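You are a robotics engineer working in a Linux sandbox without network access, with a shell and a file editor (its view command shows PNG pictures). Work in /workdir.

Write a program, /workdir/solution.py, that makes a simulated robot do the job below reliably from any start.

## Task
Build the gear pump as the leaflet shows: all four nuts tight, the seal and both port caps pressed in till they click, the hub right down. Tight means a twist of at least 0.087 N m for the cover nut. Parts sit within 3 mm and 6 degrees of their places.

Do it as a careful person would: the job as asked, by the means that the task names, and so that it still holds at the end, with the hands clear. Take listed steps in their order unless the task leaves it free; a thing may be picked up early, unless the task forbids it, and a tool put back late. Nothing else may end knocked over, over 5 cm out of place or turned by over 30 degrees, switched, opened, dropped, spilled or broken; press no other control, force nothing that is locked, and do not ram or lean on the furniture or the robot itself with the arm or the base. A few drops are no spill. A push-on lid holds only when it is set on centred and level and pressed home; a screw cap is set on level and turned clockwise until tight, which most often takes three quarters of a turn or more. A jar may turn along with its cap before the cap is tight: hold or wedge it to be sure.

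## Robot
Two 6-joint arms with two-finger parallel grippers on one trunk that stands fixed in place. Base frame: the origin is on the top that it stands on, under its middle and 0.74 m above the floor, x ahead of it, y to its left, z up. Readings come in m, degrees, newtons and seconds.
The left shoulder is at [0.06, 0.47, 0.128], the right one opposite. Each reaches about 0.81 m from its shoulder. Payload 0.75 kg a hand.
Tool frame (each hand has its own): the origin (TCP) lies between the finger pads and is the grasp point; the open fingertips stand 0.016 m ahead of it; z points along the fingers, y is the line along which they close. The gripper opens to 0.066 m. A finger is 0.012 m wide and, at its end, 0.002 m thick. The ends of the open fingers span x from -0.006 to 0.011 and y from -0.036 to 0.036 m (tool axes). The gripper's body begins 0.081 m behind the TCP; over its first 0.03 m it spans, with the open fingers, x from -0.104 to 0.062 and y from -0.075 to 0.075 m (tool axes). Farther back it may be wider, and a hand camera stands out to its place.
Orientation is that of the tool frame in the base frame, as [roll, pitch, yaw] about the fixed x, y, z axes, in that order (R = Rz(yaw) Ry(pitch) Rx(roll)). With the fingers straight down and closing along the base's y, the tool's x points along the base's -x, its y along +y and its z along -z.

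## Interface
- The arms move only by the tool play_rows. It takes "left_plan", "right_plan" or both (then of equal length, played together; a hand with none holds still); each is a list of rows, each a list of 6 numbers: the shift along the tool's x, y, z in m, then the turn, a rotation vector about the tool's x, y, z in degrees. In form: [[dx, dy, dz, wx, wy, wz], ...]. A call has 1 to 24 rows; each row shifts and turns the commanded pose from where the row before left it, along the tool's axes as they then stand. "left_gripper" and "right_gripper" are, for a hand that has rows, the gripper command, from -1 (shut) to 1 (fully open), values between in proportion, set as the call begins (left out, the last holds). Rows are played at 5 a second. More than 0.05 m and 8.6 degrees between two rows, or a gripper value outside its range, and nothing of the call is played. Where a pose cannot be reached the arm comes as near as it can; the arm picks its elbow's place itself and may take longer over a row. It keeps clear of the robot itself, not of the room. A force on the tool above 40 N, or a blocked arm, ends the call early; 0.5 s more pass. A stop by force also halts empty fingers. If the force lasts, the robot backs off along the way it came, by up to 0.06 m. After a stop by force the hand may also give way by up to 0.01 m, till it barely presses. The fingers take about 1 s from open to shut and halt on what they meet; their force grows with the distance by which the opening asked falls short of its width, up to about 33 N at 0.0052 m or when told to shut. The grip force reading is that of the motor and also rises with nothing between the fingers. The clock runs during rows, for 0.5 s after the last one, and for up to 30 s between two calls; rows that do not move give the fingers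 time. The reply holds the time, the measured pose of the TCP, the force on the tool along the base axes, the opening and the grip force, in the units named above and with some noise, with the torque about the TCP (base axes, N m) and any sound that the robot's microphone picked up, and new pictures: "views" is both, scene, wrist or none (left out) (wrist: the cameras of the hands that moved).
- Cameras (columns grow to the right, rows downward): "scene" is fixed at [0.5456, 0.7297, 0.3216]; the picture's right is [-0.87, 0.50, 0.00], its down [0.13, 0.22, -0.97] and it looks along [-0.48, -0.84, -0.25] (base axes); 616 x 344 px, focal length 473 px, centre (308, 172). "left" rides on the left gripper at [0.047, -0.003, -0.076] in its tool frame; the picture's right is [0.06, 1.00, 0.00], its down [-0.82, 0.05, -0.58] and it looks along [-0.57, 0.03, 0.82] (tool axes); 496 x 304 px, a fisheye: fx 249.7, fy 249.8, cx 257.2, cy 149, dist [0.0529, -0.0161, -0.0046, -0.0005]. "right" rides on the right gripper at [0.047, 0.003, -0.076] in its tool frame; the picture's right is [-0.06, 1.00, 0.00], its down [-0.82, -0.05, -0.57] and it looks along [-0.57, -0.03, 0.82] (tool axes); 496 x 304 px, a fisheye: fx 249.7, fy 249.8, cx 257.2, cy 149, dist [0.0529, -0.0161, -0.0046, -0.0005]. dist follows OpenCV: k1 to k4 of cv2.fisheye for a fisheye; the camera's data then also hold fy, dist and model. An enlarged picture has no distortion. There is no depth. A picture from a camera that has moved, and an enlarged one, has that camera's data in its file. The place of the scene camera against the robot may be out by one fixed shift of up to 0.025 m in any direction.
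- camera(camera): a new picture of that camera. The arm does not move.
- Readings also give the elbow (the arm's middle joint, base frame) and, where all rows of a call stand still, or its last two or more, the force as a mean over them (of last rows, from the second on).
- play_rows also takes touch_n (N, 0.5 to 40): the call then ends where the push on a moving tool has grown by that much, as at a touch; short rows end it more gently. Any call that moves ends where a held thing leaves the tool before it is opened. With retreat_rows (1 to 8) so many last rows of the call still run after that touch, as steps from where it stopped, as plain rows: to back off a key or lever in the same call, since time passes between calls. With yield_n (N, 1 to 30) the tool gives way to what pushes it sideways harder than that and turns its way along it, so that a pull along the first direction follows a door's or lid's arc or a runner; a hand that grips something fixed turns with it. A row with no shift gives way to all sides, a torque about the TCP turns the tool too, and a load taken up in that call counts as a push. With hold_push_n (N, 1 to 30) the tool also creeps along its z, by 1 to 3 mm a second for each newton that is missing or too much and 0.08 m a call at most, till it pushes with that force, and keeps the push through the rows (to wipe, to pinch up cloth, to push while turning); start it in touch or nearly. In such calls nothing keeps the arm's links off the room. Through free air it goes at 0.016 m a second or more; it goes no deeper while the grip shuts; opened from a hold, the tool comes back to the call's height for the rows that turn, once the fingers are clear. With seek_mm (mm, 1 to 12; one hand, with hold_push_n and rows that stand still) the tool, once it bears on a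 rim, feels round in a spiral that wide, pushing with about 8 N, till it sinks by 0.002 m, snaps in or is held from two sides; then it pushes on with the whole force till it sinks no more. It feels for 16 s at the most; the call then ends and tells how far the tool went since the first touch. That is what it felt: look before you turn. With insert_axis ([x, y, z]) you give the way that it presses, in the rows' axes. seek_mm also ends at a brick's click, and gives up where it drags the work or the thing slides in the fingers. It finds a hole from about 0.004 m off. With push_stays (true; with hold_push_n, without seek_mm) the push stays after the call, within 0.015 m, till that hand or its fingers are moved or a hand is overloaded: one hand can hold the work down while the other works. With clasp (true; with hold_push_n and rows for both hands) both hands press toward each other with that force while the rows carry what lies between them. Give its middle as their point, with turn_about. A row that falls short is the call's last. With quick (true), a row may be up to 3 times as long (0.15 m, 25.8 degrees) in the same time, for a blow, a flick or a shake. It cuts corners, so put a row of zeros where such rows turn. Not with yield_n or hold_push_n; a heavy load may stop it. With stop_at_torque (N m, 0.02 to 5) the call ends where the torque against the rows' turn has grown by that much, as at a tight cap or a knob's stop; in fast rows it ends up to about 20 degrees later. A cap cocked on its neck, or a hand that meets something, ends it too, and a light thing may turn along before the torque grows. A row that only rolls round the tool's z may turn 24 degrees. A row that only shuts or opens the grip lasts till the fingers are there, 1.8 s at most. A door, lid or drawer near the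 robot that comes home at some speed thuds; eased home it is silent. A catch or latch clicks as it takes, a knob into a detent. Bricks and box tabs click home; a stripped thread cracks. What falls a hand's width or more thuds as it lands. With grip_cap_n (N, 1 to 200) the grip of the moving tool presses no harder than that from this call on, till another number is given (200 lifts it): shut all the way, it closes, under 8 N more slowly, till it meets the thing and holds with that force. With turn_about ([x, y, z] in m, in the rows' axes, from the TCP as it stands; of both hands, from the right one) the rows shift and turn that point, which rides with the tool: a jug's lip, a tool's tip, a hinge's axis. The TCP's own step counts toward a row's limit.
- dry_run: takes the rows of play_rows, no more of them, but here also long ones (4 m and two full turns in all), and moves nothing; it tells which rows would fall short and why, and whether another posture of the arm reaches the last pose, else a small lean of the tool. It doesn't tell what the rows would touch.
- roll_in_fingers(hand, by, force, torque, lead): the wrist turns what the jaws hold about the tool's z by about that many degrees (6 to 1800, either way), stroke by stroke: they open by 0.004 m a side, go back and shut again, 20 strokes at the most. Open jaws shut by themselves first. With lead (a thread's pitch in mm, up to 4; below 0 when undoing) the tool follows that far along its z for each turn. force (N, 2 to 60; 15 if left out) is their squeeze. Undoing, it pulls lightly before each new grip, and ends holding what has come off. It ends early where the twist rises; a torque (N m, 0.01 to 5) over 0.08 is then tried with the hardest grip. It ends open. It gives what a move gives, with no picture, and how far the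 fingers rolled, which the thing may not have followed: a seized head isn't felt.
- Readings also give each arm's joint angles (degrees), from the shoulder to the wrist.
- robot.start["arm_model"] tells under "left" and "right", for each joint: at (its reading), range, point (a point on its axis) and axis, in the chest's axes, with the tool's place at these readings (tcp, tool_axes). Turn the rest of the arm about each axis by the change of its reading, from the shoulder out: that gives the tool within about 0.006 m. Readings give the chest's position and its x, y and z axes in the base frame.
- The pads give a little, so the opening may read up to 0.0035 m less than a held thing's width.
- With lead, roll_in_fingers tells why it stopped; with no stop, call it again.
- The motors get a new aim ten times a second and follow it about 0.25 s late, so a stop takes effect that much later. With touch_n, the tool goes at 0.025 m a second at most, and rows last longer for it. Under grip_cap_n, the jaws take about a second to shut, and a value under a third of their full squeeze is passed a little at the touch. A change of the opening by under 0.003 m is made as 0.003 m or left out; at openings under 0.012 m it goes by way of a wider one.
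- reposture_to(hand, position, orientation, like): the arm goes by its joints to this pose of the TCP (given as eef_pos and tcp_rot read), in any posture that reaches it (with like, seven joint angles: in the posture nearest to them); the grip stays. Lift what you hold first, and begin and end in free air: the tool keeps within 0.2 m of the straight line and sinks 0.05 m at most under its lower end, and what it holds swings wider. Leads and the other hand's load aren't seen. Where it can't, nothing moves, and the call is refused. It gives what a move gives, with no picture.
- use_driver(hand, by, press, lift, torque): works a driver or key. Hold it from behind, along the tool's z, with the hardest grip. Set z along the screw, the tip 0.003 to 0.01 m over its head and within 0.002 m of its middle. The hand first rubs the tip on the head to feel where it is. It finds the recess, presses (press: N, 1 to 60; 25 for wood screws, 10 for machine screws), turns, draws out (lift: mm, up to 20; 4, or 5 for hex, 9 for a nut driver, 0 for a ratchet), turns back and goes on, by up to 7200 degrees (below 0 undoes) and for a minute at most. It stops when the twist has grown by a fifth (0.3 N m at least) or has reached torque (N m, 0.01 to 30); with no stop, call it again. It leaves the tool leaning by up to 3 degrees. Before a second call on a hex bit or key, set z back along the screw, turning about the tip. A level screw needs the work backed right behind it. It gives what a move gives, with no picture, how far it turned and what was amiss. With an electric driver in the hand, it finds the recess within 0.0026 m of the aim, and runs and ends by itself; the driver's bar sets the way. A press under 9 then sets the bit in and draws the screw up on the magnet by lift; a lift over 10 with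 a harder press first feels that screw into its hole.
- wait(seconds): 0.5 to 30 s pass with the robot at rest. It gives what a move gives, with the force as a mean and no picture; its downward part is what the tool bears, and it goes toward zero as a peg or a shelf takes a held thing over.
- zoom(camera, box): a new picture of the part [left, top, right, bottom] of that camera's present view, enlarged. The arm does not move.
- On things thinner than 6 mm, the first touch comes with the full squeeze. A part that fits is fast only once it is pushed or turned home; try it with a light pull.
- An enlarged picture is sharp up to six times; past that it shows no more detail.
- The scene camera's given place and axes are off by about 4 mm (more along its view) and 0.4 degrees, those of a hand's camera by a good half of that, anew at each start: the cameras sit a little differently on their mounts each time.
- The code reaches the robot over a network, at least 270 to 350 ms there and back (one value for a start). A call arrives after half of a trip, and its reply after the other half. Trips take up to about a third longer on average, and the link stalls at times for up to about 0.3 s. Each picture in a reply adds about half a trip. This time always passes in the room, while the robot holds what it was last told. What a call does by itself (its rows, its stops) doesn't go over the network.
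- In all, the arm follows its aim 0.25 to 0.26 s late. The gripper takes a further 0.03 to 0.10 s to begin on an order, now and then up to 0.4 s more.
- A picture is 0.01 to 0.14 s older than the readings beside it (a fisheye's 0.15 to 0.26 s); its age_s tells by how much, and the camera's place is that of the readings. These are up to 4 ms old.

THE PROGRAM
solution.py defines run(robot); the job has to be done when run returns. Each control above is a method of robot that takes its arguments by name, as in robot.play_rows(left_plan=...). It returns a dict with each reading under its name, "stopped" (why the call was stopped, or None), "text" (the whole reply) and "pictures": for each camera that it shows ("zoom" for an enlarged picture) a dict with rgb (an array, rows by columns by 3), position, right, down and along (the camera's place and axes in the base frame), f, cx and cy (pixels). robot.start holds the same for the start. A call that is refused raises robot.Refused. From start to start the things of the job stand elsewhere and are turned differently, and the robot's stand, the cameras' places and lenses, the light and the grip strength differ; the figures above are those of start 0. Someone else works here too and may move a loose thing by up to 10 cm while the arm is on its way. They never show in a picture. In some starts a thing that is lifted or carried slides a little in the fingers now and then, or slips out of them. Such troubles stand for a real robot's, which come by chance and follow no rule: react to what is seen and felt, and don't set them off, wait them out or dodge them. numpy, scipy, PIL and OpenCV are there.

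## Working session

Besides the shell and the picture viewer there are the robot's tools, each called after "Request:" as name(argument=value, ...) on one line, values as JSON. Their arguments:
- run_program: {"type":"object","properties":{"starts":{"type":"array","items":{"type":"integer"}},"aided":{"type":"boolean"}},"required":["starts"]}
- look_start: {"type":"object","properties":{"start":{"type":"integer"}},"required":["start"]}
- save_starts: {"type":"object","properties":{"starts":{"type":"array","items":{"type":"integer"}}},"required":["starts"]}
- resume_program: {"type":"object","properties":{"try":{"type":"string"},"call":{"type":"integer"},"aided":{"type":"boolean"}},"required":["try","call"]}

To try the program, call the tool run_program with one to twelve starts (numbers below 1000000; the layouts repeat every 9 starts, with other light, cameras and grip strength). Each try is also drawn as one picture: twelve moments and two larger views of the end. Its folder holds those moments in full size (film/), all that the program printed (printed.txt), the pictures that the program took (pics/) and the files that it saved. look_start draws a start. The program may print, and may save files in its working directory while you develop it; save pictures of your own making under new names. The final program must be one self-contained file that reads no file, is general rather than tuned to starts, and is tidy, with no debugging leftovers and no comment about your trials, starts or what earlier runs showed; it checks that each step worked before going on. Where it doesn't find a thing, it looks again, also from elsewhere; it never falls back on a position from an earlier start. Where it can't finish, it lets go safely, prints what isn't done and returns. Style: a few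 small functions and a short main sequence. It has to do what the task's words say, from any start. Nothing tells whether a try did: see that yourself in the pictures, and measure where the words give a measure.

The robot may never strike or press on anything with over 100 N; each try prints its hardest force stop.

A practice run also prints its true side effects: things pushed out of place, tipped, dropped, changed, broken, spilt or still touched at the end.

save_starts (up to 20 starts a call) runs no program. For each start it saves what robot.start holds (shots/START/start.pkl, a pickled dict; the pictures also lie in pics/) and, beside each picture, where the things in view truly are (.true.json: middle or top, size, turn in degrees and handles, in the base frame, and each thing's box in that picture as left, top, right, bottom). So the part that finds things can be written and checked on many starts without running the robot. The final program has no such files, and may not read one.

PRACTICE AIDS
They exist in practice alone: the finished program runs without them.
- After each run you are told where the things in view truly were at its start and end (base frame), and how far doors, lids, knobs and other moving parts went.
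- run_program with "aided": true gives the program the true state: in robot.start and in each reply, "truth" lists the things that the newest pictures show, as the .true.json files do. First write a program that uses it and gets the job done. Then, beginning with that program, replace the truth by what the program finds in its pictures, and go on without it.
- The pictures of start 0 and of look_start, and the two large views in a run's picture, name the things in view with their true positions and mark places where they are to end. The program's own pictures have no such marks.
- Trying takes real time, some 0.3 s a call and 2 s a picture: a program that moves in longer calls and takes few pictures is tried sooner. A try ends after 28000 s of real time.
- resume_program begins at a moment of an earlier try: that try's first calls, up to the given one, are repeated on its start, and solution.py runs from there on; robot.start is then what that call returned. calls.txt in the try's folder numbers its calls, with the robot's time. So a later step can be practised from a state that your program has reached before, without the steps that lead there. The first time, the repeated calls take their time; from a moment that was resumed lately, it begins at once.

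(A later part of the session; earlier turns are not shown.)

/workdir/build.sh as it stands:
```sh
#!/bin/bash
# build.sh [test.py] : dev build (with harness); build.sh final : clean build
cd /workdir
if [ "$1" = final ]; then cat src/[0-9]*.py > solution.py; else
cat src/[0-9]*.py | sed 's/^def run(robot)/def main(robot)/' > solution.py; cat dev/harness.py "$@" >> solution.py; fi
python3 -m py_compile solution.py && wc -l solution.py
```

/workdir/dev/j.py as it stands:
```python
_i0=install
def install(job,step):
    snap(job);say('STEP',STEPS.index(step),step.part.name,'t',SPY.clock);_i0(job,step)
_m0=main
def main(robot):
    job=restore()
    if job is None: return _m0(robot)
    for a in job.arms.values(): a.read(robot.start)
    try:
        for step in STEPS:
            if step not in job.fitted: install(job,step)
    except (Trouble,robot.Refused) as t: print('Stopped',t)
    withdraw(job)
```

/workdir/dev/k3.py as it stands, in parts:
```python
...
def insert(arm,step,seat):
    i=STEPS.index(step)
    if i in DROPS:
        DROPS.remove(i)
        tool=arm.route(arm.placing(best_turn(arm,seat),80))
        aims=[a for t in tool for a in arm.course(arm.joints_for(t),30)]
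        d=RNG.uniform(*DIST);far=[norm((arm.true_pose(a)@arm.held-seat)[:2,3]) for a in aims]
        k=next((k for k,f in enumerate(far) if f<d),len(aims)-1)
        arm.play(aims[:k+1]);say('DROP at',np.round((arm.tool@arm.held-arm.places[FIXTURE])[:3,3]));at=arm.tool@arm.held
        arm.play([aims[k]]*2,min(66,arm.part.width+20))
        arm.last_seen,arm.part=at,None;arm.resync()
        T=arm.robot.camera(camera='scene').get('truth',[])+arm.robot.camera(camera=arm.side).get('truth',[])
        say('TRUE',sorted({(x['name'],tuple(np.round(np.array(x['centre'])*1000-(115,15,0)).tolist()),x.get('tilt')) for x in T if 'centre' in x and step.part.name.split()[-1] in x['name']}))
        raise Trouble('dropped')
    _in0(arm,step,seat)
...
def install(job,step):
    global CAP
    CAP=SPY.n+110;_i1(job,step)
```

Request:
run_program(starts=[610,613,616,618,619,620], aided=true)

```text
start 610: the program ran to its end; ended at 357 s after 149 calls; force stops 0; side effects: none; picture: runs/038_start610/film.png
truly, at the start (base frame, m): drive gear middle [0.069, -0.275, 0.045], turned 90.0 degrees; idler gear middle [0.069, -0.21, 0.027], turned 90.0 degrees; dowel pin middle [0.02, -0.242, 0.028], turned 90.0 degrees; wear plate middle [0.162, -0.295, 0.018], turned 92.0 degrees; dowel pin middle [0.02, -0.178, 0.028], turned 90.0 degrees; wear plate middle [0.17, -0.171, 0.018], turned 90.0 degrees; thick washer middle [0.123, 0.171, 0.018], turned 90.0 degrees; thick washer middle [0.123, 0.217, 0.018], turned 90.0 degrees; thick washer middle [0.123, 0.263, 0.018], turned 90.0 degrees; thick washer middle [0.123, 0.309, 0.018], turned 90.0 degrees; gear case middle [0.257, -0.138, 0.01], turned 75.0 degrees; front cover middle [-0.006, 0.215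, 0.01], turned 106.0 degrees; coupling hub middle [0.074, 0.269, 0.011], turned 90.0 degrees; cover nut middle [0.175, 0.184, 0.013], turned 105.0 degrees; cover nut middle [0.154, 0.213, 0.013], turned 88.0 degrees; cover nut middle [0.178, 0.241, 0.013], turned 91.0 degrees
truly, at the end (base frame, m): drive gear middle [0.069, -0.275, 0.045], turned 90.0 degrees; idler gear middle [0.069, -0.21, 0.027], turned 90.0 degrees; dowel pin middle [0.02, -0.242, 0.028], turned 90.0 degrees; wear plate middle [0.115, 0.015, 0.032], turned 90.0 degrees; dowel pin middle [0.02, -0.178, 0.028], turned 90.0 degrees; wear plate middle [0.115, 0.015, 0.056], turned 90.0 degrees; thick washer middle [0.123, 0.171, 0.018], turned 90.0 degrees; thick washer middle [0.123, 0.217, 0.018], turned 90.0 degrees; thick washer middle [0.123, 0.263, 0.018], turned 90.0 degrees; thick washer middle [0.123, 0.309, 0.018], turned 90.0 degrees; gear case middle [0.115, 0.016, 0.044], turned 90.0 degrees; front cover middle [-0.006, 0.215, 0.01], turned 106.0 degrees; coupling hub middle [0.074, 0.269, 0.011], turned 90.0 degrees; cover nut middle [0.175, 0.184, 0.013], turned 105.0 degrees; cover nut middle [0.154, 0.213, 0.013], turned 88.0 degrees; cover nut middle [0.178, 0.241, 0.013], turned 91.0 degrees
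[113] dropped; trying again
RECOVERED
calls 149 clock 356.1 real 497

start 613: the program ran to its end; ended at 445 s after 184 calls; force stops 0; side effects: none; picture: runs/038_start613/film.png
truly, at the start (base frame, m): drive gear middle [0.069, -0.275, 0.045], turned 90.0 degrees; idler gear middle [0.069, -0.21, 0.027], turned 90.0 degrees; wear plate middle [0.174, -0.298, 0.018], turned 89.0 degrees; wear plate middle [0.169, -0.169, 0.018], turned 88.0 degrees; gear case middle [0.29, -0.146, 0.01], turned 102.0 degrees; front cover middle [-0.026, 0.144, 0.01], turned 88.0 degrees; coupling hub middle [0.079, 0.271, 0.011], turned 116.0 degrees; cover nut middle [0.139, 0.173, 0.013], turned 98.0 degrees; cover nut middle [0.167, 0.217, 0.021], turned 90.0 degrees; cover nut middle [0.158, 0.243, 0.013], turned 88.0 degrees; cover nut middle [0.159, 0.27, 0.013], turned 100.0 degrees; shaft seal middle [0.069, -0.146, 0.02], turned 90.0 degrees; port cap middle [0.245, -0.01, 0.018], turned 90.0 degrees; port cap middle [0.245, 0.04, 0.018], turned 90.0 degrees; nut driver middle [0.21, 0.203, 0.015], turned -92.0 degrees
truly, at the end (base frame, m): drive gear middle [0.069, -0.275, 0.045], turned 90.0 degrees; idler gear middle [0.069, -0.21, 0.027], turned 90.0 degrees; wear plate middle [0.114, 0.015, 0.032], turned 90.0 degrees; wear plate middle [0.115, 0.015, 0.056], turned 89.0 degrees; thick washer middle [0.123, 0.171, 0.018], turned 90.0 degrees; thick washer middle [0.123, 0.217, 0.018], turned 90.0 degrees; thick washer middle [0.123, 0.263, 0.018], turned 90.0 degrees; thick washer middle [0.123, 0.309, 0.018], turned 90.0 degrees; gear case middle [0.115, 0.014, 0.044], turned 90.0 degrees; front cover middle [-0.026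, 0.144, 0.01], turned 88.0 degrees; coupling hub middle [0.079, 0.271, 0.011], turned 116.0 degrees; cover nut middle [0.139, 0.173, 0.013], turned 98.0 degrees; cover nut middle [0.167, 0.217, 0.021], turned 90.0 degrees; cover nut middle [0.158, 0.243, 0.013], turned 88.0 degrees; cover nut middle [0.159, 0.27, 0.013], turned 100.0 degrees; shaft seal middle [0.069, -0.146, 0.02], turned 90.0 degrees
[114] dropped; trying again
[137] the right arm had to stop: the wear plate slipped out; trying again
RECOVERED
calls 184 clock 443.9 real 618

start 616: the program ran to its end; ended at 424 s after 180 calls; force stops 0; side effects: none; picture: runs/038_start616/film.png
truly, at the start (base frame, m): drive gear middle [0.069, -0.275, 0.045], turned 90.0 degrees; idler gear middle [0.069, -0.21, 0.027], turned 90.0 degrees; wear plate middle [0.169, -0.305, 0.018], turned 87.0 degrees; wear plate middle [0.17, -0.171, 0.018], turned 90.0 degrees; thick washer middle [0.123, 0.171, 0.018], turned 90.0 degrees; thick washer middle [0.123, 0.217, 0.018], turned 90.0 degrees; thick washer middle [0.123, 0.263, 0.018], turned 90.0 degrees; thick washer middle [0.123, 0.309, 0.018], turned 90.0 degrees; gear case middle [0.269, -0.094, 0.01], turned 111.0 degrees; front cover middle [0.002, 0.153, 0.01], turned 67.0 degrees; coupling hub middle [0.033, 0.282, 0.011], turned 89.0 degrees; cover nut middle [0.181, 0.23, 0.013], turned 84.0 degrees; cover nut middle [0.175, 0.277, 0.013], turned 70.0 degrees; cover nut middle [0.167, 0.309, 0.021], turned 90.0 degrees; shaft seal middle [0.069, -0.146, 0.02], turned 90.0 degrees; port cap middle [0.245, -0.01, 0.018], turned 90.0 degrees
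truly, at the end (base frame, m): drive gear middle [0.069, -0.275, 0.045], turned 90.0 degrees; idler gear middle [0.069, -0.21, 0.027], turned 90.0 degrees; wear plate middle [0.115, 0.015, 0.032], turned -90.0 degrees; wear plate middle [0.115, 0.016, 0.056], turned 90.0 degrees; thick washer middle [0.123, 0.171, 0.018], turned 90.0 degrees; thick washer middle [0.123, 0.217, 0.018], turned 90.0 degrees; thick washer middle [0.123, 0.263, 0.018], turned 90.0 degrees; thick washer middle [0.123, 0.309, 0.018], turned 90.0 degrees; gear case middle [0.115, 0.016, 0.044], turned 90.0 degrees; front cover middle [0.002, 0.153, 0.01], turned 67.0 degrees; coupling hub middle [0.033, 0.282, 0.011], turned 89.0 degrees; cover nut middle [0.167, 0.171, 0.021], turned 90.0 degrees; cover nut middle [0.181, 0.23, 0.013], turned 84.0 degrees; cover nut middle [0.175, 0.277, 0.013], turned 70.0 degrees; cover nut middle [0.167, 0.309, 0.021], turned 90.0 degrees; shaft seal middle [0.069, -0.146, 0.02], turned 90.0 degrees
[44] dropped; trying again
[147] dropped; trying again
RECOVERED
calls 180 clock 423.7 real 589

start 618: the program ran to its end; ended at 410 s after 173 calls; force stops 0; side effects: none; picture: runs/038_start618/film.png
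truly, at the start (base frame, m): drive gear middle [0.069, -0.275, 0.045], turned 90.0 degrees; idler gear middle [0.069, -0.21, 0.027], turned 90.0 degrees; dowel pin middle [0.02, -0.242, 0.028], turned 90.0 degrees; wear plate middle [0.176, -0.303, 0.018], turned 96.0 degrees; dowel pin middle [0.02, -0.178, 0.028], turned 90.0 degrees; wear plate middle [0.17, -0.171, 0.018], turned 90.0 degrees; thick washer middle [0.123, 0.171, 0.018], turned 90.0 degrees; thick washer middle [0.123, 0.217, 0.018], turned 90.0 degrees; thick washer middle [0.123, 0.263, 0.018], turned 90.0 degrees; thick washer middle [0.123, 0.309, 0.018], turned 90.0 degrees; gear case middle [0.297, -0.101, 0.01], turned 95.0 degrees; front cover middle [0.057, 0.164, 0.01], turned 92.0 degrees; coupling hub middle [-0.006, 0.323, 0.011], turned 129.0 degrees; cover nut middle [0.167, 0.171, 0.021], turned 90.0 degrees; cover nut middle [0.16, 0.231, 0.013], turned 98.0 degrees; cover nut middle [0.181, 0.283, 0.013], turned 95.0 degrees
truly, at the end (base frame, m): drive gear middle [0.069, -0.275, 0.045], turned 90.0 degrees; idler gear middle [0.069, -0.21, 0.027], turned 90.0 degrees; dowel pin middle [0.02, -0.242, 0.028], turned 90.0 degrees; wear plate middle [0.114, 0.016, 0.032], turned 90.0 degrees; dowel pin middle [0.02, -0.178, 0.028], turned 90.0 degrees; wear plate middle [0.114, 0.015, 0.056], turned 90.0 degrees; thick washer middle [0.123, 0.171, 0.018], turned 90.0 degrees; thick washer middle [0.123, 0.217, 0.018], turned 90.0 degrees; thick washer middle [0.123, 0.263, 0.018], turned 90.0 degrees; thick washer middle [0.123, 0.309, 0.018], turned 90.0 degrees; gear case middle [0.115, 0.016, 0.044], turned 90.0 degrees; front cover middle [0.057, 0.164, 0.01], turned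 92.0 degrees; coupling hub middle [-0.006, 0.323, 0.011], turned 129.0 degrees; cover nut middle [0.167, 0.171, 0.021], turned 90.0 degrees; cover nut middle [0.16, 0.231, 0.013], turned 98.0 degrees; cover nut middle [0.181, 0.283, 0.013], turned 95.0 degrees
[44] dropped; trying again
[136] dropped; trying again
RECOVERED
calls 173 clock 409.7 real 534

start 619: the program ran to its end; ended at 543 s after 224 calls; force stops 0; side effects: none; picture: runs/038_start619/film.png
truly, at the start (base frame, m): drive gear middle [0.069, -0.275, 0.045], turned 90.0 degrees; idler gear middle [0.069, -0.21, 0.027], turned 90.0 degrees; wear plate middle [0.162, -0.295, 0.018], turned 92.0 degrees; wear plate middle [0.17, -0.171, 0.018], turned 90.0 degrees; thick washer middle [0.123, 0.171, 0.018], turned 90.0 degrees; thick washer middle [0.123, 0.217, 0.018], turned 90.0 degrees; thick washer middle [0.123, 0.263, 0.018], turned 90.0 degrees; thick washer middle [0.123, 0.309, 0.018], turned 90.0 degrees; gear case middle [0.257, -0.138, 0.01], turned 75.0 degrees; front cover middle [-0.006, 0.215, 0.01], turned 106.0 degrees; coupling hub middle [0.074, 0.269, 0.011], turned 90.0 degrees; cover nut middle [0.175, 0.184, 0.013], turned 105.0 degrees; cover nut middle [0.154, 0.213, 0.013], turned 88.0 degrees; cover nut middle [0.178, 0.241, 0.013], turned 91.0 degrees; cover nut middle [0.169, 0.298, 0.013], turned 83.0 degrees; shaft seal middle [0.069, -0.146, 0.02], turned 90.0 degrees
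truly, at the end (base frame, m): drive gear middle [0.069, -0.275, 0.045], turned 90.0 degrees; idler gear middle [0.069, -0.21, 0.027], turned 90.0 degrees; wear plate middle [0.115, 0.016, 0.056], turned 90.0 degrees; wear plate middle [0.114, 0.015, 0.032], turned 90.0 degrees; thick washer middle [0.123, 0.171, 0.018], turned 90.0 degrees; thick washer middle [0.123, 0.217, 0.018], turned 90.0 degrees; thick washer middle [0.123, 0.263, 0.018], turned 90.0 degrees; thick washer middle [0.123, 0.309, 0.018], turned 90.0 degrees; gear case middle [0.115, 0.016, 0.044], turned 90.0 degrees; front cover middle [-0.006, 0.215, 0.01], turned 106.0 degrees; coupling hub middle [0.074, 0.269, 0.011], turned 90.0 degrees; cover nut middle [0.175, 0.184, 0.013], turned 105.0 degrees; cover nut middle [0.154, 0.213, 0.013], turned 88.0 degrees; cover nut middle [0.178, 0.241, 0.013], turned 91.0 degrees; cover nut middle [0.169, 0.298, 0.013], turned 83.0 degrees; shaft seal middle [0.069, -0.146, 0.02], turned 90.0 degrees
[45] dropped; trying again
[155] dropped; trying again
[189] the right arm had to stop: the wear plate slipped out; trying again
RECOVERED
calls 224 clock 542.6 real 674

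start 620: the program ran to its end; ended at 392 s after 171 calls; force stops 0; side effects: none; picture: runs/038_start620/film.png
truly, at the start (base frame, m): drive gear middle [0.069, -0.275, 0.045], turned 90.0 degrees; idler gear middle [0.069, -0.21, 0.027], turned 90.0 degrees; dowel pin middle [0.02, -0.242, 0.028], turned 90.0 degrees; wear plate middle [0.17, -0.299, 0.018], turned 90.0 degrees; dowel pin middle [0.02, -0.178, 0.028], turned 90.0 degrees; wear plate middle [0.167, -0.169, 0.018], turned 92.0 degrees; thick washer middle [0.123, 0.171, 0.018], turned 90.0 degrees; thick washer middle [0.123, 0.217, 0.018], turned 90.0 degrees; thick washer middle [0.123, 0.263, 0.018], turned 90.0 degrees; thick washer middle [0.123, 0.309, 0.018], turned 90.0 degrees; gear case middle [0.26, -0.227, 0.01], turned 63.0 degrees; front cover middle [0.014, 0.181, 0.01], turned 92.0 degrees; coupling hub middle [0.066, 0.318, 0.011], turned 60.0 degrees; cover nut middle [0.167, 0.171, 0.021], turned 90.0 degrees; cover nut middle [0.169, 0.233, 0.013], turned 88.0 degrees; cover nut middle [0.172, 0.277, 0.013], turned 92.0 degrees
truly, at the end (base frame, m): drive gear middle [0.069, -0.275, 0.045], turned 90.0 degrees; idler gear middle [0.069, -0.21, 0.027], turned 90.0 degrees; dowel pin middle [0.02, -0.242, 0.028], turned 90.0 degrees; wear plate middle [0.115, 0.016, 0.032], turned 89.0 degrees; wear plate middle [0.115, 0.015, 0.056], turned 90.0 degrees; thick washer middle [0.123, 0.171, 0.018], turned 90.0 degrees; thick washer middle [0.123, 0.217, 0.018], turned 90.0 degrees; thick washer middle [0.123, 0.263, 0.018], turned 90.0 degrees; thick washer middle [0.123, 0.309, 0.018], turned 90.0 degrees; gear case middle [0.115,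 0.016, 0.044], turned 90.0 degrees; front cover middle [0.014, 0.181, 0.01], turned 92.0 degrees; coupling hub middle [0.066, 0.318, 0.011], turned 60.0 degrees; cover nut middle [0.167, 0.171, 0.021], turned 90.0 degrees; cover nut middle [0.169, 0.233, 0.013], turned 88.0 degrees; cover nut middle [0.172, 0.277, 0.013], turned 92.0 degrees; cover nut middle [0.153, 0.304, 0.013], turned 83.0 degrees
[44] dropped; trying again
[135] dropped; trying again
RECOVERED
calls 171 clock 391.1 real 537
```

```bash
cd /workdir; for s in 610 613 616 618 619 620; do echo "== $s"; grep -E "^(DROP|TRUE|DRAG|TROUBLE the)|GRIP|PICK" runs/038_start$s/trace.txt | awk '/^DROP/{d=1} d' | sed 's/ cpu.*//; s/wear plate//g' | grep -v "0, 0) clear 9.0\|case" | cut -c1-90 | tr '\n' '|' | tr -s ' '; echo; done; for s in 613 619; do grep -B12 "TROUBLE the right" runs/038_start$s/trace.txt | grep -v "search@\|reach\|look" | cut -c1-150 | tr -s ' '; done
```

```text
== 610
DROP at [ 13. -50. 96.]|TRUE [('', (0.0, 0.0, 32.0), 0), ('', (18.0, -49.0, 54.0), 37)]| GRIP (90, -14, -22) clear 9.0| PICK True|
== 613
DROP at [ 38. -140. 95.]|TRUE [('', (-1.0, 0.0, 32.0), 0), ('', (29.0, -142.0, 12.0), 15)]| GRIP (90, 14, 0) clear 3.79| PICK True|TROUBLE the right arm had to stop: the slipped out; trying again| GRIP (90, 14, 0) clear 9.0| PICK False| GRIP (90, 14, 22) clear 8.19| PICK True|
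== 616
DROP at [ 11. -67. 92.]|TRUE [('', (18.0, -139.0, 20.0), 21), ('', (56.0, -186.0, 18.0), 0)]| GRIP (90, -14, 0) clear 1.36| PICK False| GRIP (90, 14, 22) clear 2.18| PICK True| PICK True|DROP at [ 38. -141. 93.]|TRUE [('', (0.0, 0.0, 32.0), 0), ('', (16.0, -130.0, 7.0), 170)]| GRIP (90, 0, 22) clear 3.1| PICK True|
== 618
DROP at [ 15. -87. 90.]|TRUE [('', (9.0, -85.0, 18.0), 20), ('', (55.0, -186.0, 18.0), 0)]| PICK True| PICK True|DROP at [ 26. -94. 95.]|TRUE [('', (-1.0, 1.0, 32.0), 0), ('', (17.0, -98.0, 14.0), 8)]| PICK True|
== 619
DROP at [ 15. -85. 89.]|TRUE [('', (55.0, -186.0, 18.0), 0), ('', (60.0, -31.0, 11.0), 160)]| GRIP None clear None|DRAG [170. -14. 10. 0. 19. 0.]| GRIP hole (270, 0, 0) clear 2.75| PICK False| PICK True| GRIP None clear None|DRAG [182. -33. 4. 13. -2. 171.]| PICK False| GRIP (90, 0, -22) clear 2.21| PICK True|DROP at [ 38. -31. 96.]|TRUE [('', (-1.0, 0.0, 32.0), 0), ('', (85.0, -37.0, 10.0), 18)]| GRIP None clear None|DRAG [197. -20. 9. 0. -18. 5.]| PICK False| GRIP (270, 0, 0) clear 6.83|TROUBLE the right arm had to stop: the slipped out; trying again| PICK True|
== 620
DROP at [ 21. -133. 90.]|TRUE [('', (10.0, -133.0, 10.0), 18), ('', (46.0, -183.0, 19.0), 22)]| GRIP (270, 0, 22) clear 9.0| PICK True| PICK True|DROP at [ 34. -137. 93.]|TRUE [('', (0.0, 1.0, 32.0), 0), ('', (34.0, -130.0, 11.0), 16)]| GRIP (90, 14, 0) clear 7.58| PICK True|
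 GRIP wear plate (90, 14, 0) clear 3.79 cpu 0.05
 126 t312.9 r mv [ 150.4 -123. 29.8] err [-0.6 4.3 1.7] [-0.2 -0.2 -0.4] F [1.3, 5.9, -1.4] w 65.8 
 130 t325.3 r ARR [ 153.5 -124.9 16.3] err [0.3 0.3 0.4] [ 0.1 -0. -0.1] F [0.9, 1.0, 2.2] w 65.8 
 132 t327.9 r mv [ 155.2 -125.4 10.6] err [-0.4 0.6 1.2] [ 0.1 0.3 -0.2] F [-1.9, -1.1, 6.2] w 65.8 
 133 grip 0.0 -> w 55.9 f 33.5 [ 156.4 -126.2 11.4]
 134 t332.9 r mv [ 155.2 -125.4 35.6] err [ 0.6 -1.3 -2.6] [-0.1 0.1 -0. ] F [-1.0, -0.1, -6.5] w 55.9 
 PICK wear plate True
 # 136 play_rows heard: thud | stopped in row 8 (right hand): the held thing left the tool; the commanded pose is now the measured one
TROUBLE the right arm had to stop: the wear plate slipped out; trying again
 179 t442.6 r mv [197.3 -57.9 29.1] err [ 1.6 -1.4 -0.6] [-0.2 -0.3 -0.5] F [0.1, 1.5, 2.7] w 66.0 
 GRIP wear plate (270, 0, 0) clear 6.83 cpu 0.05
 182 t445.2 r mv [198.7 -58.3 21.3] err [ 1.3 -1.4 -0.7] [ 0.1 -0. -0.4] F [0.1, 0.9, 2.0] w 66.0 
 184 t451.7 r ARR [198.7 -58.2 7.3] err [-0. -1.1 0.5] [-0.2 -0.2 -0. ] F [0.6, 0.2, 2.4] w 66.0 
 186 t454.1 r mv [199. -58.1 2.6] err [-1.6 -0.8 0.6] [-0.1 0.2 -0.2] F [0.4, 0.9, 1.8] w 66.0 
 187 grip 0.0 -> w 55.7 f 29.0 [197.7 -58.9 2.7]
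 # 188 play_rows stopped in row 8 (right hand): the held thing left the tool; the commanded pose is now the measured one
TROUBLE the right arm had to stop: the wear plate slipped out; trying again
```

```bash
cd /workdir; cat > dev/k3c.py <<'E'
ORDER=2,3,4,6,7,8,9,10,11;DIST=10,130
def plan(r): return [int(r.choice([8,9,10])),11]
E
sed -i 's/CAP=SPY.n+110/CAP=SPY.n+190/' dev/k3.py; sed -i "s/and step.part.name.split()\[-1\] in x\['name'\]}))/and step.part.name.split()[-1] in x['name'] and abs(x['centre'][0]-.123)>.0015}))/" dev/k3.py
./build.sh dev/j.py dev/k3.py dev/k3c.py
```

```text
1538 solution.py
```

Request:
run_program(starts=[621,622,623,624,625,626], aided=true)

```text
start 621: the program ran to its end; ended at 1175 s after 544 calls; force stops 0; side effects: none; picture: runs/039_start621/film.png
truly, at the start (base frame, m): drive gear middle [0.069, -0.275, 0.045], turned 90.0 degrees; idler gear middle [0.069, -0.21, 0.027], turned 90.0 degrees; dowel pin middle [0.02, -0.242, 0.028], turned 90.0 degrees; wear plate middle [0.17, -0.299, 0.018], turned 90.0 degrees; dowel pin middle [0.02, -0.178, 0.028], turned 90.0 degrees; wear plate middle [0.175, -0.166, 0.018], turned 93.0 degrees; thick washer middle [0.123, 0.171, 0.018], turned 90.0 degrees; thick washer middle [0.123, 0.217, 0.018], turned 90.0 degrees; thick washer middle [0.123, 0.263, 0.018], turned 90.0 degrees; thick washer middle [0.123, 0.309, 0.018], turned 90.0 degrees; gear case middle [0.265, -0.132, 0.01], turned 88.0 degrees; front cover middle [0.063, 0.146, 0.01], turned 99.0 degrees; coupling hub middle [0.055, 0.271, 0.011], turned 113.0 degrees; cover nut middle [0.158, 0.177, 0.013], turned 84.0 degrees; cover nut middle [0.18, 0.223, 0.013], turned 81.0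 degrees; cover nut middle [0.155, 0.273, 0.013], turned 91.0 degrees
truly, at the end (base frame, m): drive gear middle [0.114, 0.002, 0.062], turned 90.0 degrees; idler gear middle [0.069, -0.21, 0.027], turned 90.0 degrees; dowel pin middle [0.02, -0.242, 0.028], turned 90.0 degrees; wear plate middle [0.114, 0.015, 0.032], turned 90.0 degrees; dowel pin middle [0.02, -0.178, 0.028], turned 90.0 degrees; wear plate middle [0.115, 0.016, 0.056], turned 90.0 degrees; thick washer middle [0.046, 0.247, 0.002], turned -86.0 degrees; thick washer middle [0.133, 0.052, 0.079], turned 86.0 degrees; thick washer middle [0.097, -0.022, 0.079], turned 90.0 degrees; thick washer middle [0.097, 0.053, 0.079], turned 91.0 degrees; gear case middle [0.114, 0.016, 0.044], turned 90.0 degrees; front cover middle [0.114, 0.015, 0.068], turned 90.0 degrees; coupling hub middle [0.055, 0.271, 0.011], turned 113.0 degrees; cover nut middle [0.158, 0.177, 0.013], turned 84.0 degrees; cover nut middle [0.18, 0.223, 0.013], turned 81.0 degrees; cover nut middle [0.155, 0.273, 0.013], turned 91.0 degrees
[229] dropped; trying again
[414] no washer could be found and taken; trying again
[519] no washer could be found and taken; trying again
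d, guess, seat) for kind, guess in leads(job, arm, part)):
                                ~~~~^^^^^^^^^^^^^^^^^^^^^^^^^^^^^
  File "solution.py", line 1531, in pick
    if SPY.n>CAP: raise Enough()
                  ^^^^^^^^^^^^^^
<run_path>.Enough

calls 544 clock 1174.5 real 1843

start 622: the program ran to its end; ended at 1351 s after 627 calls; force stops 0; side effects: none; picture: runs/039_start622/film.png
truly, at the start (base frame, m): drive gear middle [0.069, -0.275, 0.045], turned 90.0 degrees; idler gear middle [0.069, -0.21, 0.027], turned 90.0 degrees; dowel pin middle [0.02, -0.242, 0.028], turned 90.0 degrees; wear plate middle [0.174, -0.298, 0.018], turned 89.0 degrees; dowel pin middle [0.02, -0.178, 0.028], turned 90.0 degrees; wear plate middle [0.169, -0.169, 0.018], turned 88.0 degrees; thick washer middle [0.123, 0.171, 0.018], turned 90.0 degrees; thick washer middle [0.123, 0.217, 0.018], turned 90.0 degrees; thick washer middle [0.123, 0.263, 0.018], turned 90.0 degrees; thick washer middle [0.123, 0.309, 0.018], turned 90.0 degrees; gear case middle [0.29, -0.146, 0.01], turned 102.0 degrees; front cover middle [-0.026, 0.144, 0.01], turned 88.0 degrees; coupling hub middle [0.079, 0.271, 0.011], turned 116.0 degrees; cover nut middle [0.139, 0.173, 0.013], turned 98.0 degrees; cover nut middle [0.167, 0.217, 0.021], turned 90.0 degrees; cover nut middle [0.158, 0.243, 0.013], turned 88.0 degrees
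truly, at the end (base frame, m): drive gear middle [0.115, 0.002, 0.062], turned 90.0 degrees; idler gear middle [0.069, -0.21, 0.027], turned 90.0 degrees; dowel pin middle [0.02, -0.242, 0.028], turned 90.0 degrees; wear plate middle [0.115, 0.015, 0.032], turned 90.0 degrees; dowel pin middle [0.02, -0.178, 0.028], turned 90.0 degrees; wear plate middle [0.114, 0.015, 0.056], turned 90.0 degrees; thick washer middle [0.129, 0.04, 0.079], turned -107.0 degrees; thick washer middle [0.133, 0.052, 0.082], turned 74.0 degrees; thick washer middle [0.097, -0.022, 0.079], turned 89.0 degrees; thick washer middle [0.097, 0.052, 0.079], turned 88.0 degrees; gear case middle [0.114, 0.015, 0.044], turned 90.0 degrees; front cover middle [0.115, 0.015, 0.068], turned 90.0 degrees; coupling hub middle [0.079, 0.271, 0.011], turned 116.0 degrees; cover nut middle [0.138, 0.174, 0.013], turned 97.0 degrees; cover nut middle [0.167, 0.217, 0.021], turned 90.0 degrees; cover nut middle [0.158, 0.243, 0.013], turned 88.0 degrees
[231] dropped; trying again
[585] no washer could be found and taken; trying again
d, guess, seat) for kind, guess in leads(job, arm, part)):
                                ~~~~^^^^^^^^^^^^^^^^^^^^^^^^^^^^^
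  File "solution.py", line 1531, in pick
    if SPY.n>CAP: raise Enough()
                  ^^^^^^^^^^^^^^
<run_path>.Enough

calls 627 clock 1350.8 real 2372

start 623: the program ran to its end; ended at 1395 s after 651 calls; force stops 0; side effects: none; picture: runs/039_start623/film.png
truly, at the start (base frame, m): drive gear middle [0.069, -0.275, 0.045], turned 90.0 degrees; idler gear middle [0.069, -0.21, 0.027], turned 90.0 degrees; dowel pin middle [0.02, -0.242, 0.028], turned 90.0 degrees; wear plate middle [0.17, -0.299, 0.018], turned 90.0 degrees; dowel pin middle [0.02, -0.178, 0.028], turned 90.0 degrees; wear plate middle [0.164, -0.168, 0.018], turned 85.0 degrees; thick washer middle [0.123, 0.171, 0.018], turned 90.0 degrees; thick washer middle [0.123, 0.217, 0.018], turned 90.0 degrees; thick washer middle [0.123, 0.263, 0.018], turned 90.0 degrees; thick washer middle [0.123, 0.309, 0.018], turned 90.0 degrees; gear case middle [0.267, -0.21, 0.01], turned 97.0 degrees; front cover middle [-0.014, 0.212, 0.01], turned 118.0 degrees; coupling hub middle [0.074, 0.294, 0.011], turned 80.0 degrees; cover nut middle [0.177, 0.192, 0.013], turned 92.0 degrees; cover nut middle [0.157, 0.235, 0.013], turned 83.0 degrees; cover nut middle [0.171, 0.281, 0.013], turned 104.0 degrees
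truly, at the end (base frame, m): drive gear middle [0.115, 0.001, 0.062], turned 90.0 degrees; idler gear middle [0.069, -0.21, 0.027], turned 90.0 degrees; dowel pin middle [0.02, -0.242, 0.028], turned 90.0 degrees; wear plate middle [0.114, 0.015, 0.032], turned 90.0 degrees; dowel pin middle [0.02, -0.178, 0.028], turned 90.0 degrees; wear plate middle [0.115, 0.014, 0.056], turned 90.0 degrees; thick washer middle [0.132, 0.052, 0.079], turned 92.0 degrees; thick washer middle [0.097, -0.022, 0.079], turned 90.0 degrees; thick washer middle [0.096, 0.052, 0.079], turned 90.0 degrees; thick washer middle [0.134, 0.016, 0.079], turned 80.0 degrees; gear case middle [0.114, 0.015, 0.044], turned 90.0 degrees; front cover middle [0.115, 0.015, 0.068], turned 90.0 degrees; coupling hub middle [0.074, 0.294, 0.011], turned 80.0 degrees; cover nut middle [0.177, 0.192, 0.013], turned 92.0 degrees; cover nut middle [0.157, 0.235, 0.013], turned 83.0 degrees; cover nut middle [0.171, 0.281, 0.013], turned 104.0 degrees
[254] dropped; trying again
[477] dropped; trying again
d, guess, seat) for kind, guess in leads(job, arm, part)):
                                ~~~~^^^^^^^^^^^^^^^^^^^^^^^^^^^^^
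  File "solution.py", line 1531, in pick
    if SPY.n>CAP: raise Enough()
                  ^^^^^^^^^^^^^^
<run_path>.Enough

calls 651 clock 1394.8 real 2371

start 624: the program ran to its end; ended at 1136 s after 514 calls; force stops 1, the hardest at 43 N; side effects: none; picture: runs/039_start624/film.png
truly, at the start (base frame, m): drive gear middle [0.069, -0.275, 0.045], turned 90.0 degrees; idler gear middle [0.069, -0.21, 0.027], turned 90.0 degrees; dowel pin middle [0.02, -0.242, 0.028], turned 90.0 degrees; wear plate middle [0.17, -0.299, 0.018], turned 90.0 degrees; dowel pin middle [0.02, -0.178, 0.028], turned 90.0 degrees; wear plate middle [0.157, -0.184, 0.017], turned 89.0 degrees; thick washer middle [0.123, 0.171, 0.018], turned 90.0 degrees; thick washer middle [0.123, 0.217, 0.018], turned 90.0 degrees; thick washer middle [0.123, 0.263, 0.018], turned 90.0 degrees; thick washer middle [0.123, 0.309, 0.018], turned 90.0 degrees; gear case middle [0.248, -0.118, 0.01], turned 99.0 degrees; front cover middle [-0.039, 0.118, 0.01], turned 65.0 degrees; coupling hub middle [0.081, 0.215, 0.011], turned 98.0 degrees; cover nut middle [0.157, 0.167, 0.013], turned 80.0 degrees; cover nut middle [0.166, 0.232, 0.013], turned -20.0 degrees; cover nut middle [0.171, 0.247, 0.013], turned -34.0 degrees
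truly, at the end (base frame, m): drive gear middle [0.115, 0.002, 0.062], turned 91.0 degrees; idler gear middle [0.069, -0.21, 0.027], turned 90.0 degrees; dowel pin middle [0.02, -0.242, 0.028], turned 90.0 degrees; wear plate middle [0.115, 0.015, 0.032], turned 90.0 degrees; dowel pin middle [0.02, -0.178, 0.028], turned 90.0 degrees; wear plate middle [0.115, 0.015, 0.056], turned 90.0 degrees; thick washer middle [0.133, 0.052, 0.079], turned 89.0 degrees; thick washer middle [0.097, -0.022, 0.079], turned 46.0 degrees; thick washer middle [0.097, 0.052, 0.079], turned 88.0 degrees; thick washer middle [0.136, -0.069, 0.002], turned 125.0 degrees; gear case middle [0.115, 0.015, 0.044], turned 90.0 degrees; front cover middle [0.115, 0.015, 0.068], turned 90.0 degrees; coupling hub middle [0.081, 0.215, 0.011], turned 98.0 degrees; cover nut middle [0.157, 0.167, 0.013], turned 80.0 degrees; cover nut middle [0.166, 0.232, 0.013], turned -20.0 degrees; cover nut middle [0.171, 0.247, 0.013], turned -34.0 degrees
[270] dropped; trying again
[339] dropped; trying again
[356] the left arm had to stop: stopped in row 13 (left hand): the force on the tool passed its limit at 43 N (the readings are from after the stop); the commanded pose is now the measured one; trying again
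d, guess, seat) for kind, guess in leads(job, arm, part)):
                                ~~~~^^^^^^^^^^^^^^^^^^^^^^^^^^^^^
  File "solution.py", line 1531, in pick
    if SPY.n>CAP: raise Enough()
                  ^^^^^^^^^^^^^^
<run_path>.Enough

calls 514 clock 1135.3 real 1847

start 625: the program ran to its end; ended at 1698 s after 734 calls; force stops 4, the hardest at 43 N; side effects: none; picture: runs/039_start625/film.png
truly, at the start (base frame, m): drive gear middle [0.069, -0.275, 0.045], turned 90.0 degrees; idler gear middle [0.069, -0.21, 0.027], turned 90.0 degrees; dowel pin middle [0.02, -0.242, 0.028], turned 90.0 degrees; wear plate middle [0.169, -0.305, 0.018], turned 87.0 degrees; dowel pin middle [0.02, -0.178, 0.028], turned 90.0 degrees; wear plate middle [0.17, -0.171, 0.018], turned 90.0 degrees; thick washer middle [0.123, 0.171, 0.018], turned 90.0 degrees; thick washer middle [0.123, 0.217, 0.018], turned 90.0 degrees; thick washer middle [0.123, 0.263, 0.018], turned 90.0 degrees; thick washer middle [0.123, 0.309, 0.018], turned 90.0 degrees; gear case middle [0.269, -0.094, 0.01], turned 111.0 degrees; front cover middle [0.002, 0.153, 0.01], turned 67.0 degrees; coupling hub middle [0.033, 0.282, 0.011], turned 89.0 degrees; cover nut middle [0.167, 0.171, 0.021], turned 90.0 degrees; cover nut middle [0.181, 0.23, 0.013], turned 84.0 degrees; cover nut middle [0.175, 0.277, 0.013], turned 70.0 degrees
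truly, at the end (base frame, m): drive gear middle [0.115, 0.002, 0.062], turned 73.0 degrees; idler gear middle [0.069, -0.21, 0.027], turned 90.0 degrees; dowel pin middle [0.02, -0.242, 0.028], turned 90.0 degrees; wear plate middle [0.114, 0.015, 0.032], turned 90.0 degrees; dowel pin middle [0.02, -0.178, 0.028], turned 90.0 degrees; wear plate middle [0.115, 0.016, 0.056], turned 90.0 degrees; thick washer middle [0.132, 0.053, 0.079], turned 125.0 degrees; thick washer middle [0.097, -0.022, 0.079], turned 74.0 degrees; thick washer middle [0.096, 0.053, 0.079], turned 87.0 degrees; thick washer middle [0.215, -0.013, 0.002], turned -126.0 degrees; gear case middle [0.115, 0.016, 0.044], turned 90.0 degrees; front cover middle [0.115, 0.016, 0.068], turned 90.0 degrees; coupling hub middle [0.033, 0.282, 0.011], turned 89.0 degrees; cover nut middle [0.167, 0.171, 0.021], turned 90.0 degrees; cover nut middle [0.181, 0.23, 0.013], turned 84.0 degrees; shaft seal middle [0.069, -0.146, 0.02], turned 90.0 degrees
[232] the left arm had to stop: the washer slipped out; trying again
[281] the left arm had to stop: the washer slipped out; trying again
[391] the washer does not go in; trying again
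[429] dropped; trying again
[668] dropped; trying again
[687] the left arm had to stop: stopped in row 13 (left hand): the force on the tool passed its limit at 42 N (the readings are from after the stop); the commanded pose is now the measured one; trying again
[701] the left arm had to stop: stopped in row 11 (left hand): the force on the tool passed its limit at 43 N (the readings are from after the stop); the commanded pose is now the measured one; trying again
[715] the left arm had to stop: stopped in row 11 (left hand): the force on the tool passed its limit at 42 N (the readings are from after the stop); the commanded pose is now the measured one; trying again
[729] the left arm had to stop: stopped in row 12 (left hand): the force on the tool passed its limit at 42 N (the readings are from after the stop); the commanded pose is now the measured one; trying again
[734] FAILED the washer could not be fitted
calls 734 clock 1697.4 real 2804

start 626: the program ran to its end; ended at 788 s after 355 calls; force stops 0; side effects: none; picture: runs/039_start626/film.png
truly, at the start (base frame, m): drive gear middle [0.069, -0.275, 0.045], turned 90.0 degrees; idler gear middle [0.069, -0.21, 0.027], turned 90.0 degrees; dowel pin middle [0.02, -0.242, 0.028], turned 90.0 degrees; wear plate middle [0.17, -0.299, 0.018], turned 90.0 degrees; dowel pin middle [0.02, -0.178, 0.028], turned 90.0 degrees; wear plate middle [0.179, -0.17, 0.018], turned 92.0 degrees; thick washer middle [0.123, 0.171, 0.018], turned 90.0 degrees; thick washer middle [0.123, 0.217, 0.018], turned 90.0 degrees; thick washer middle [0.123, 0.263, 0.018], turned 90.0 degrees; thick washer middle [0.123, 0.309, 0.018], turned 90.0 degrees; gear case middle [0.274, -0.197,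 0.01], turned 96.0 degrees; front cover middle [0.012, 0.148, 0.01], turned 69.0 degrees; coupling hub middle [0.001, 0.334, 0.011], turned 100.0 degrees; cover nut middle [0.158, 0.178, 0.013], turned 104.0 degrees; cover nut middle [0.172, 0.23, 0.013], turned 78.0 degrees; cover nut middle [0.158, 0.259, 0.013], turned 84.0 degrees
truly, at the end (base frame, m): drive gear middle [0.115, 0.001, 0.062], turned 90.0 degrees; idler gear middle [0.069, -0.21, 0.027], turned 90.0 degrees; dowel pin middle [0.02, -0.242, 0.028], turned 90.0 degrees; wear plate middle [0.115, 0.015, 0.032], turned 89.0 degrees; wear plate middle [0.115, 0.015, 0.056], turned 90.0 degrees; thick washer middle [0.133, 0.052, 0.079], turned 90.0 degrees; thick washer middle [0.096, -0.022, 0.079], turned 91.0 degrees; thick washer middle [0.097, 0.052, 0.079], turned 73.0 degrees; thick washer middle [0.133, -0.022, 0.079], turned -94.0 degrees; gear case middle [0.114, 0.015, 0.044], turned 90.0 degrees; front cover middle [0.115, 0.015, 0.068], turned 90.0 degrees; coupling hub middle [0.001, 0.334, 0.011], turned 100.0 degrees; cover nut middle [0.158, 0.178, 0.013], turned 104.0 degrees; cover nut middle [0.172, 0.23, 0.013], turned 78.0 degrees; cover nut middle [0.158, 0.259, 0.013], turned 84.0 degrees; cover nut middle [0.177, 0.309, 0.013], turned 100.0 degrees
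[269] dropped; trying again
[316] dropped; trying again
RECOVERED
calls 355 clock 787.4 real 1283
```

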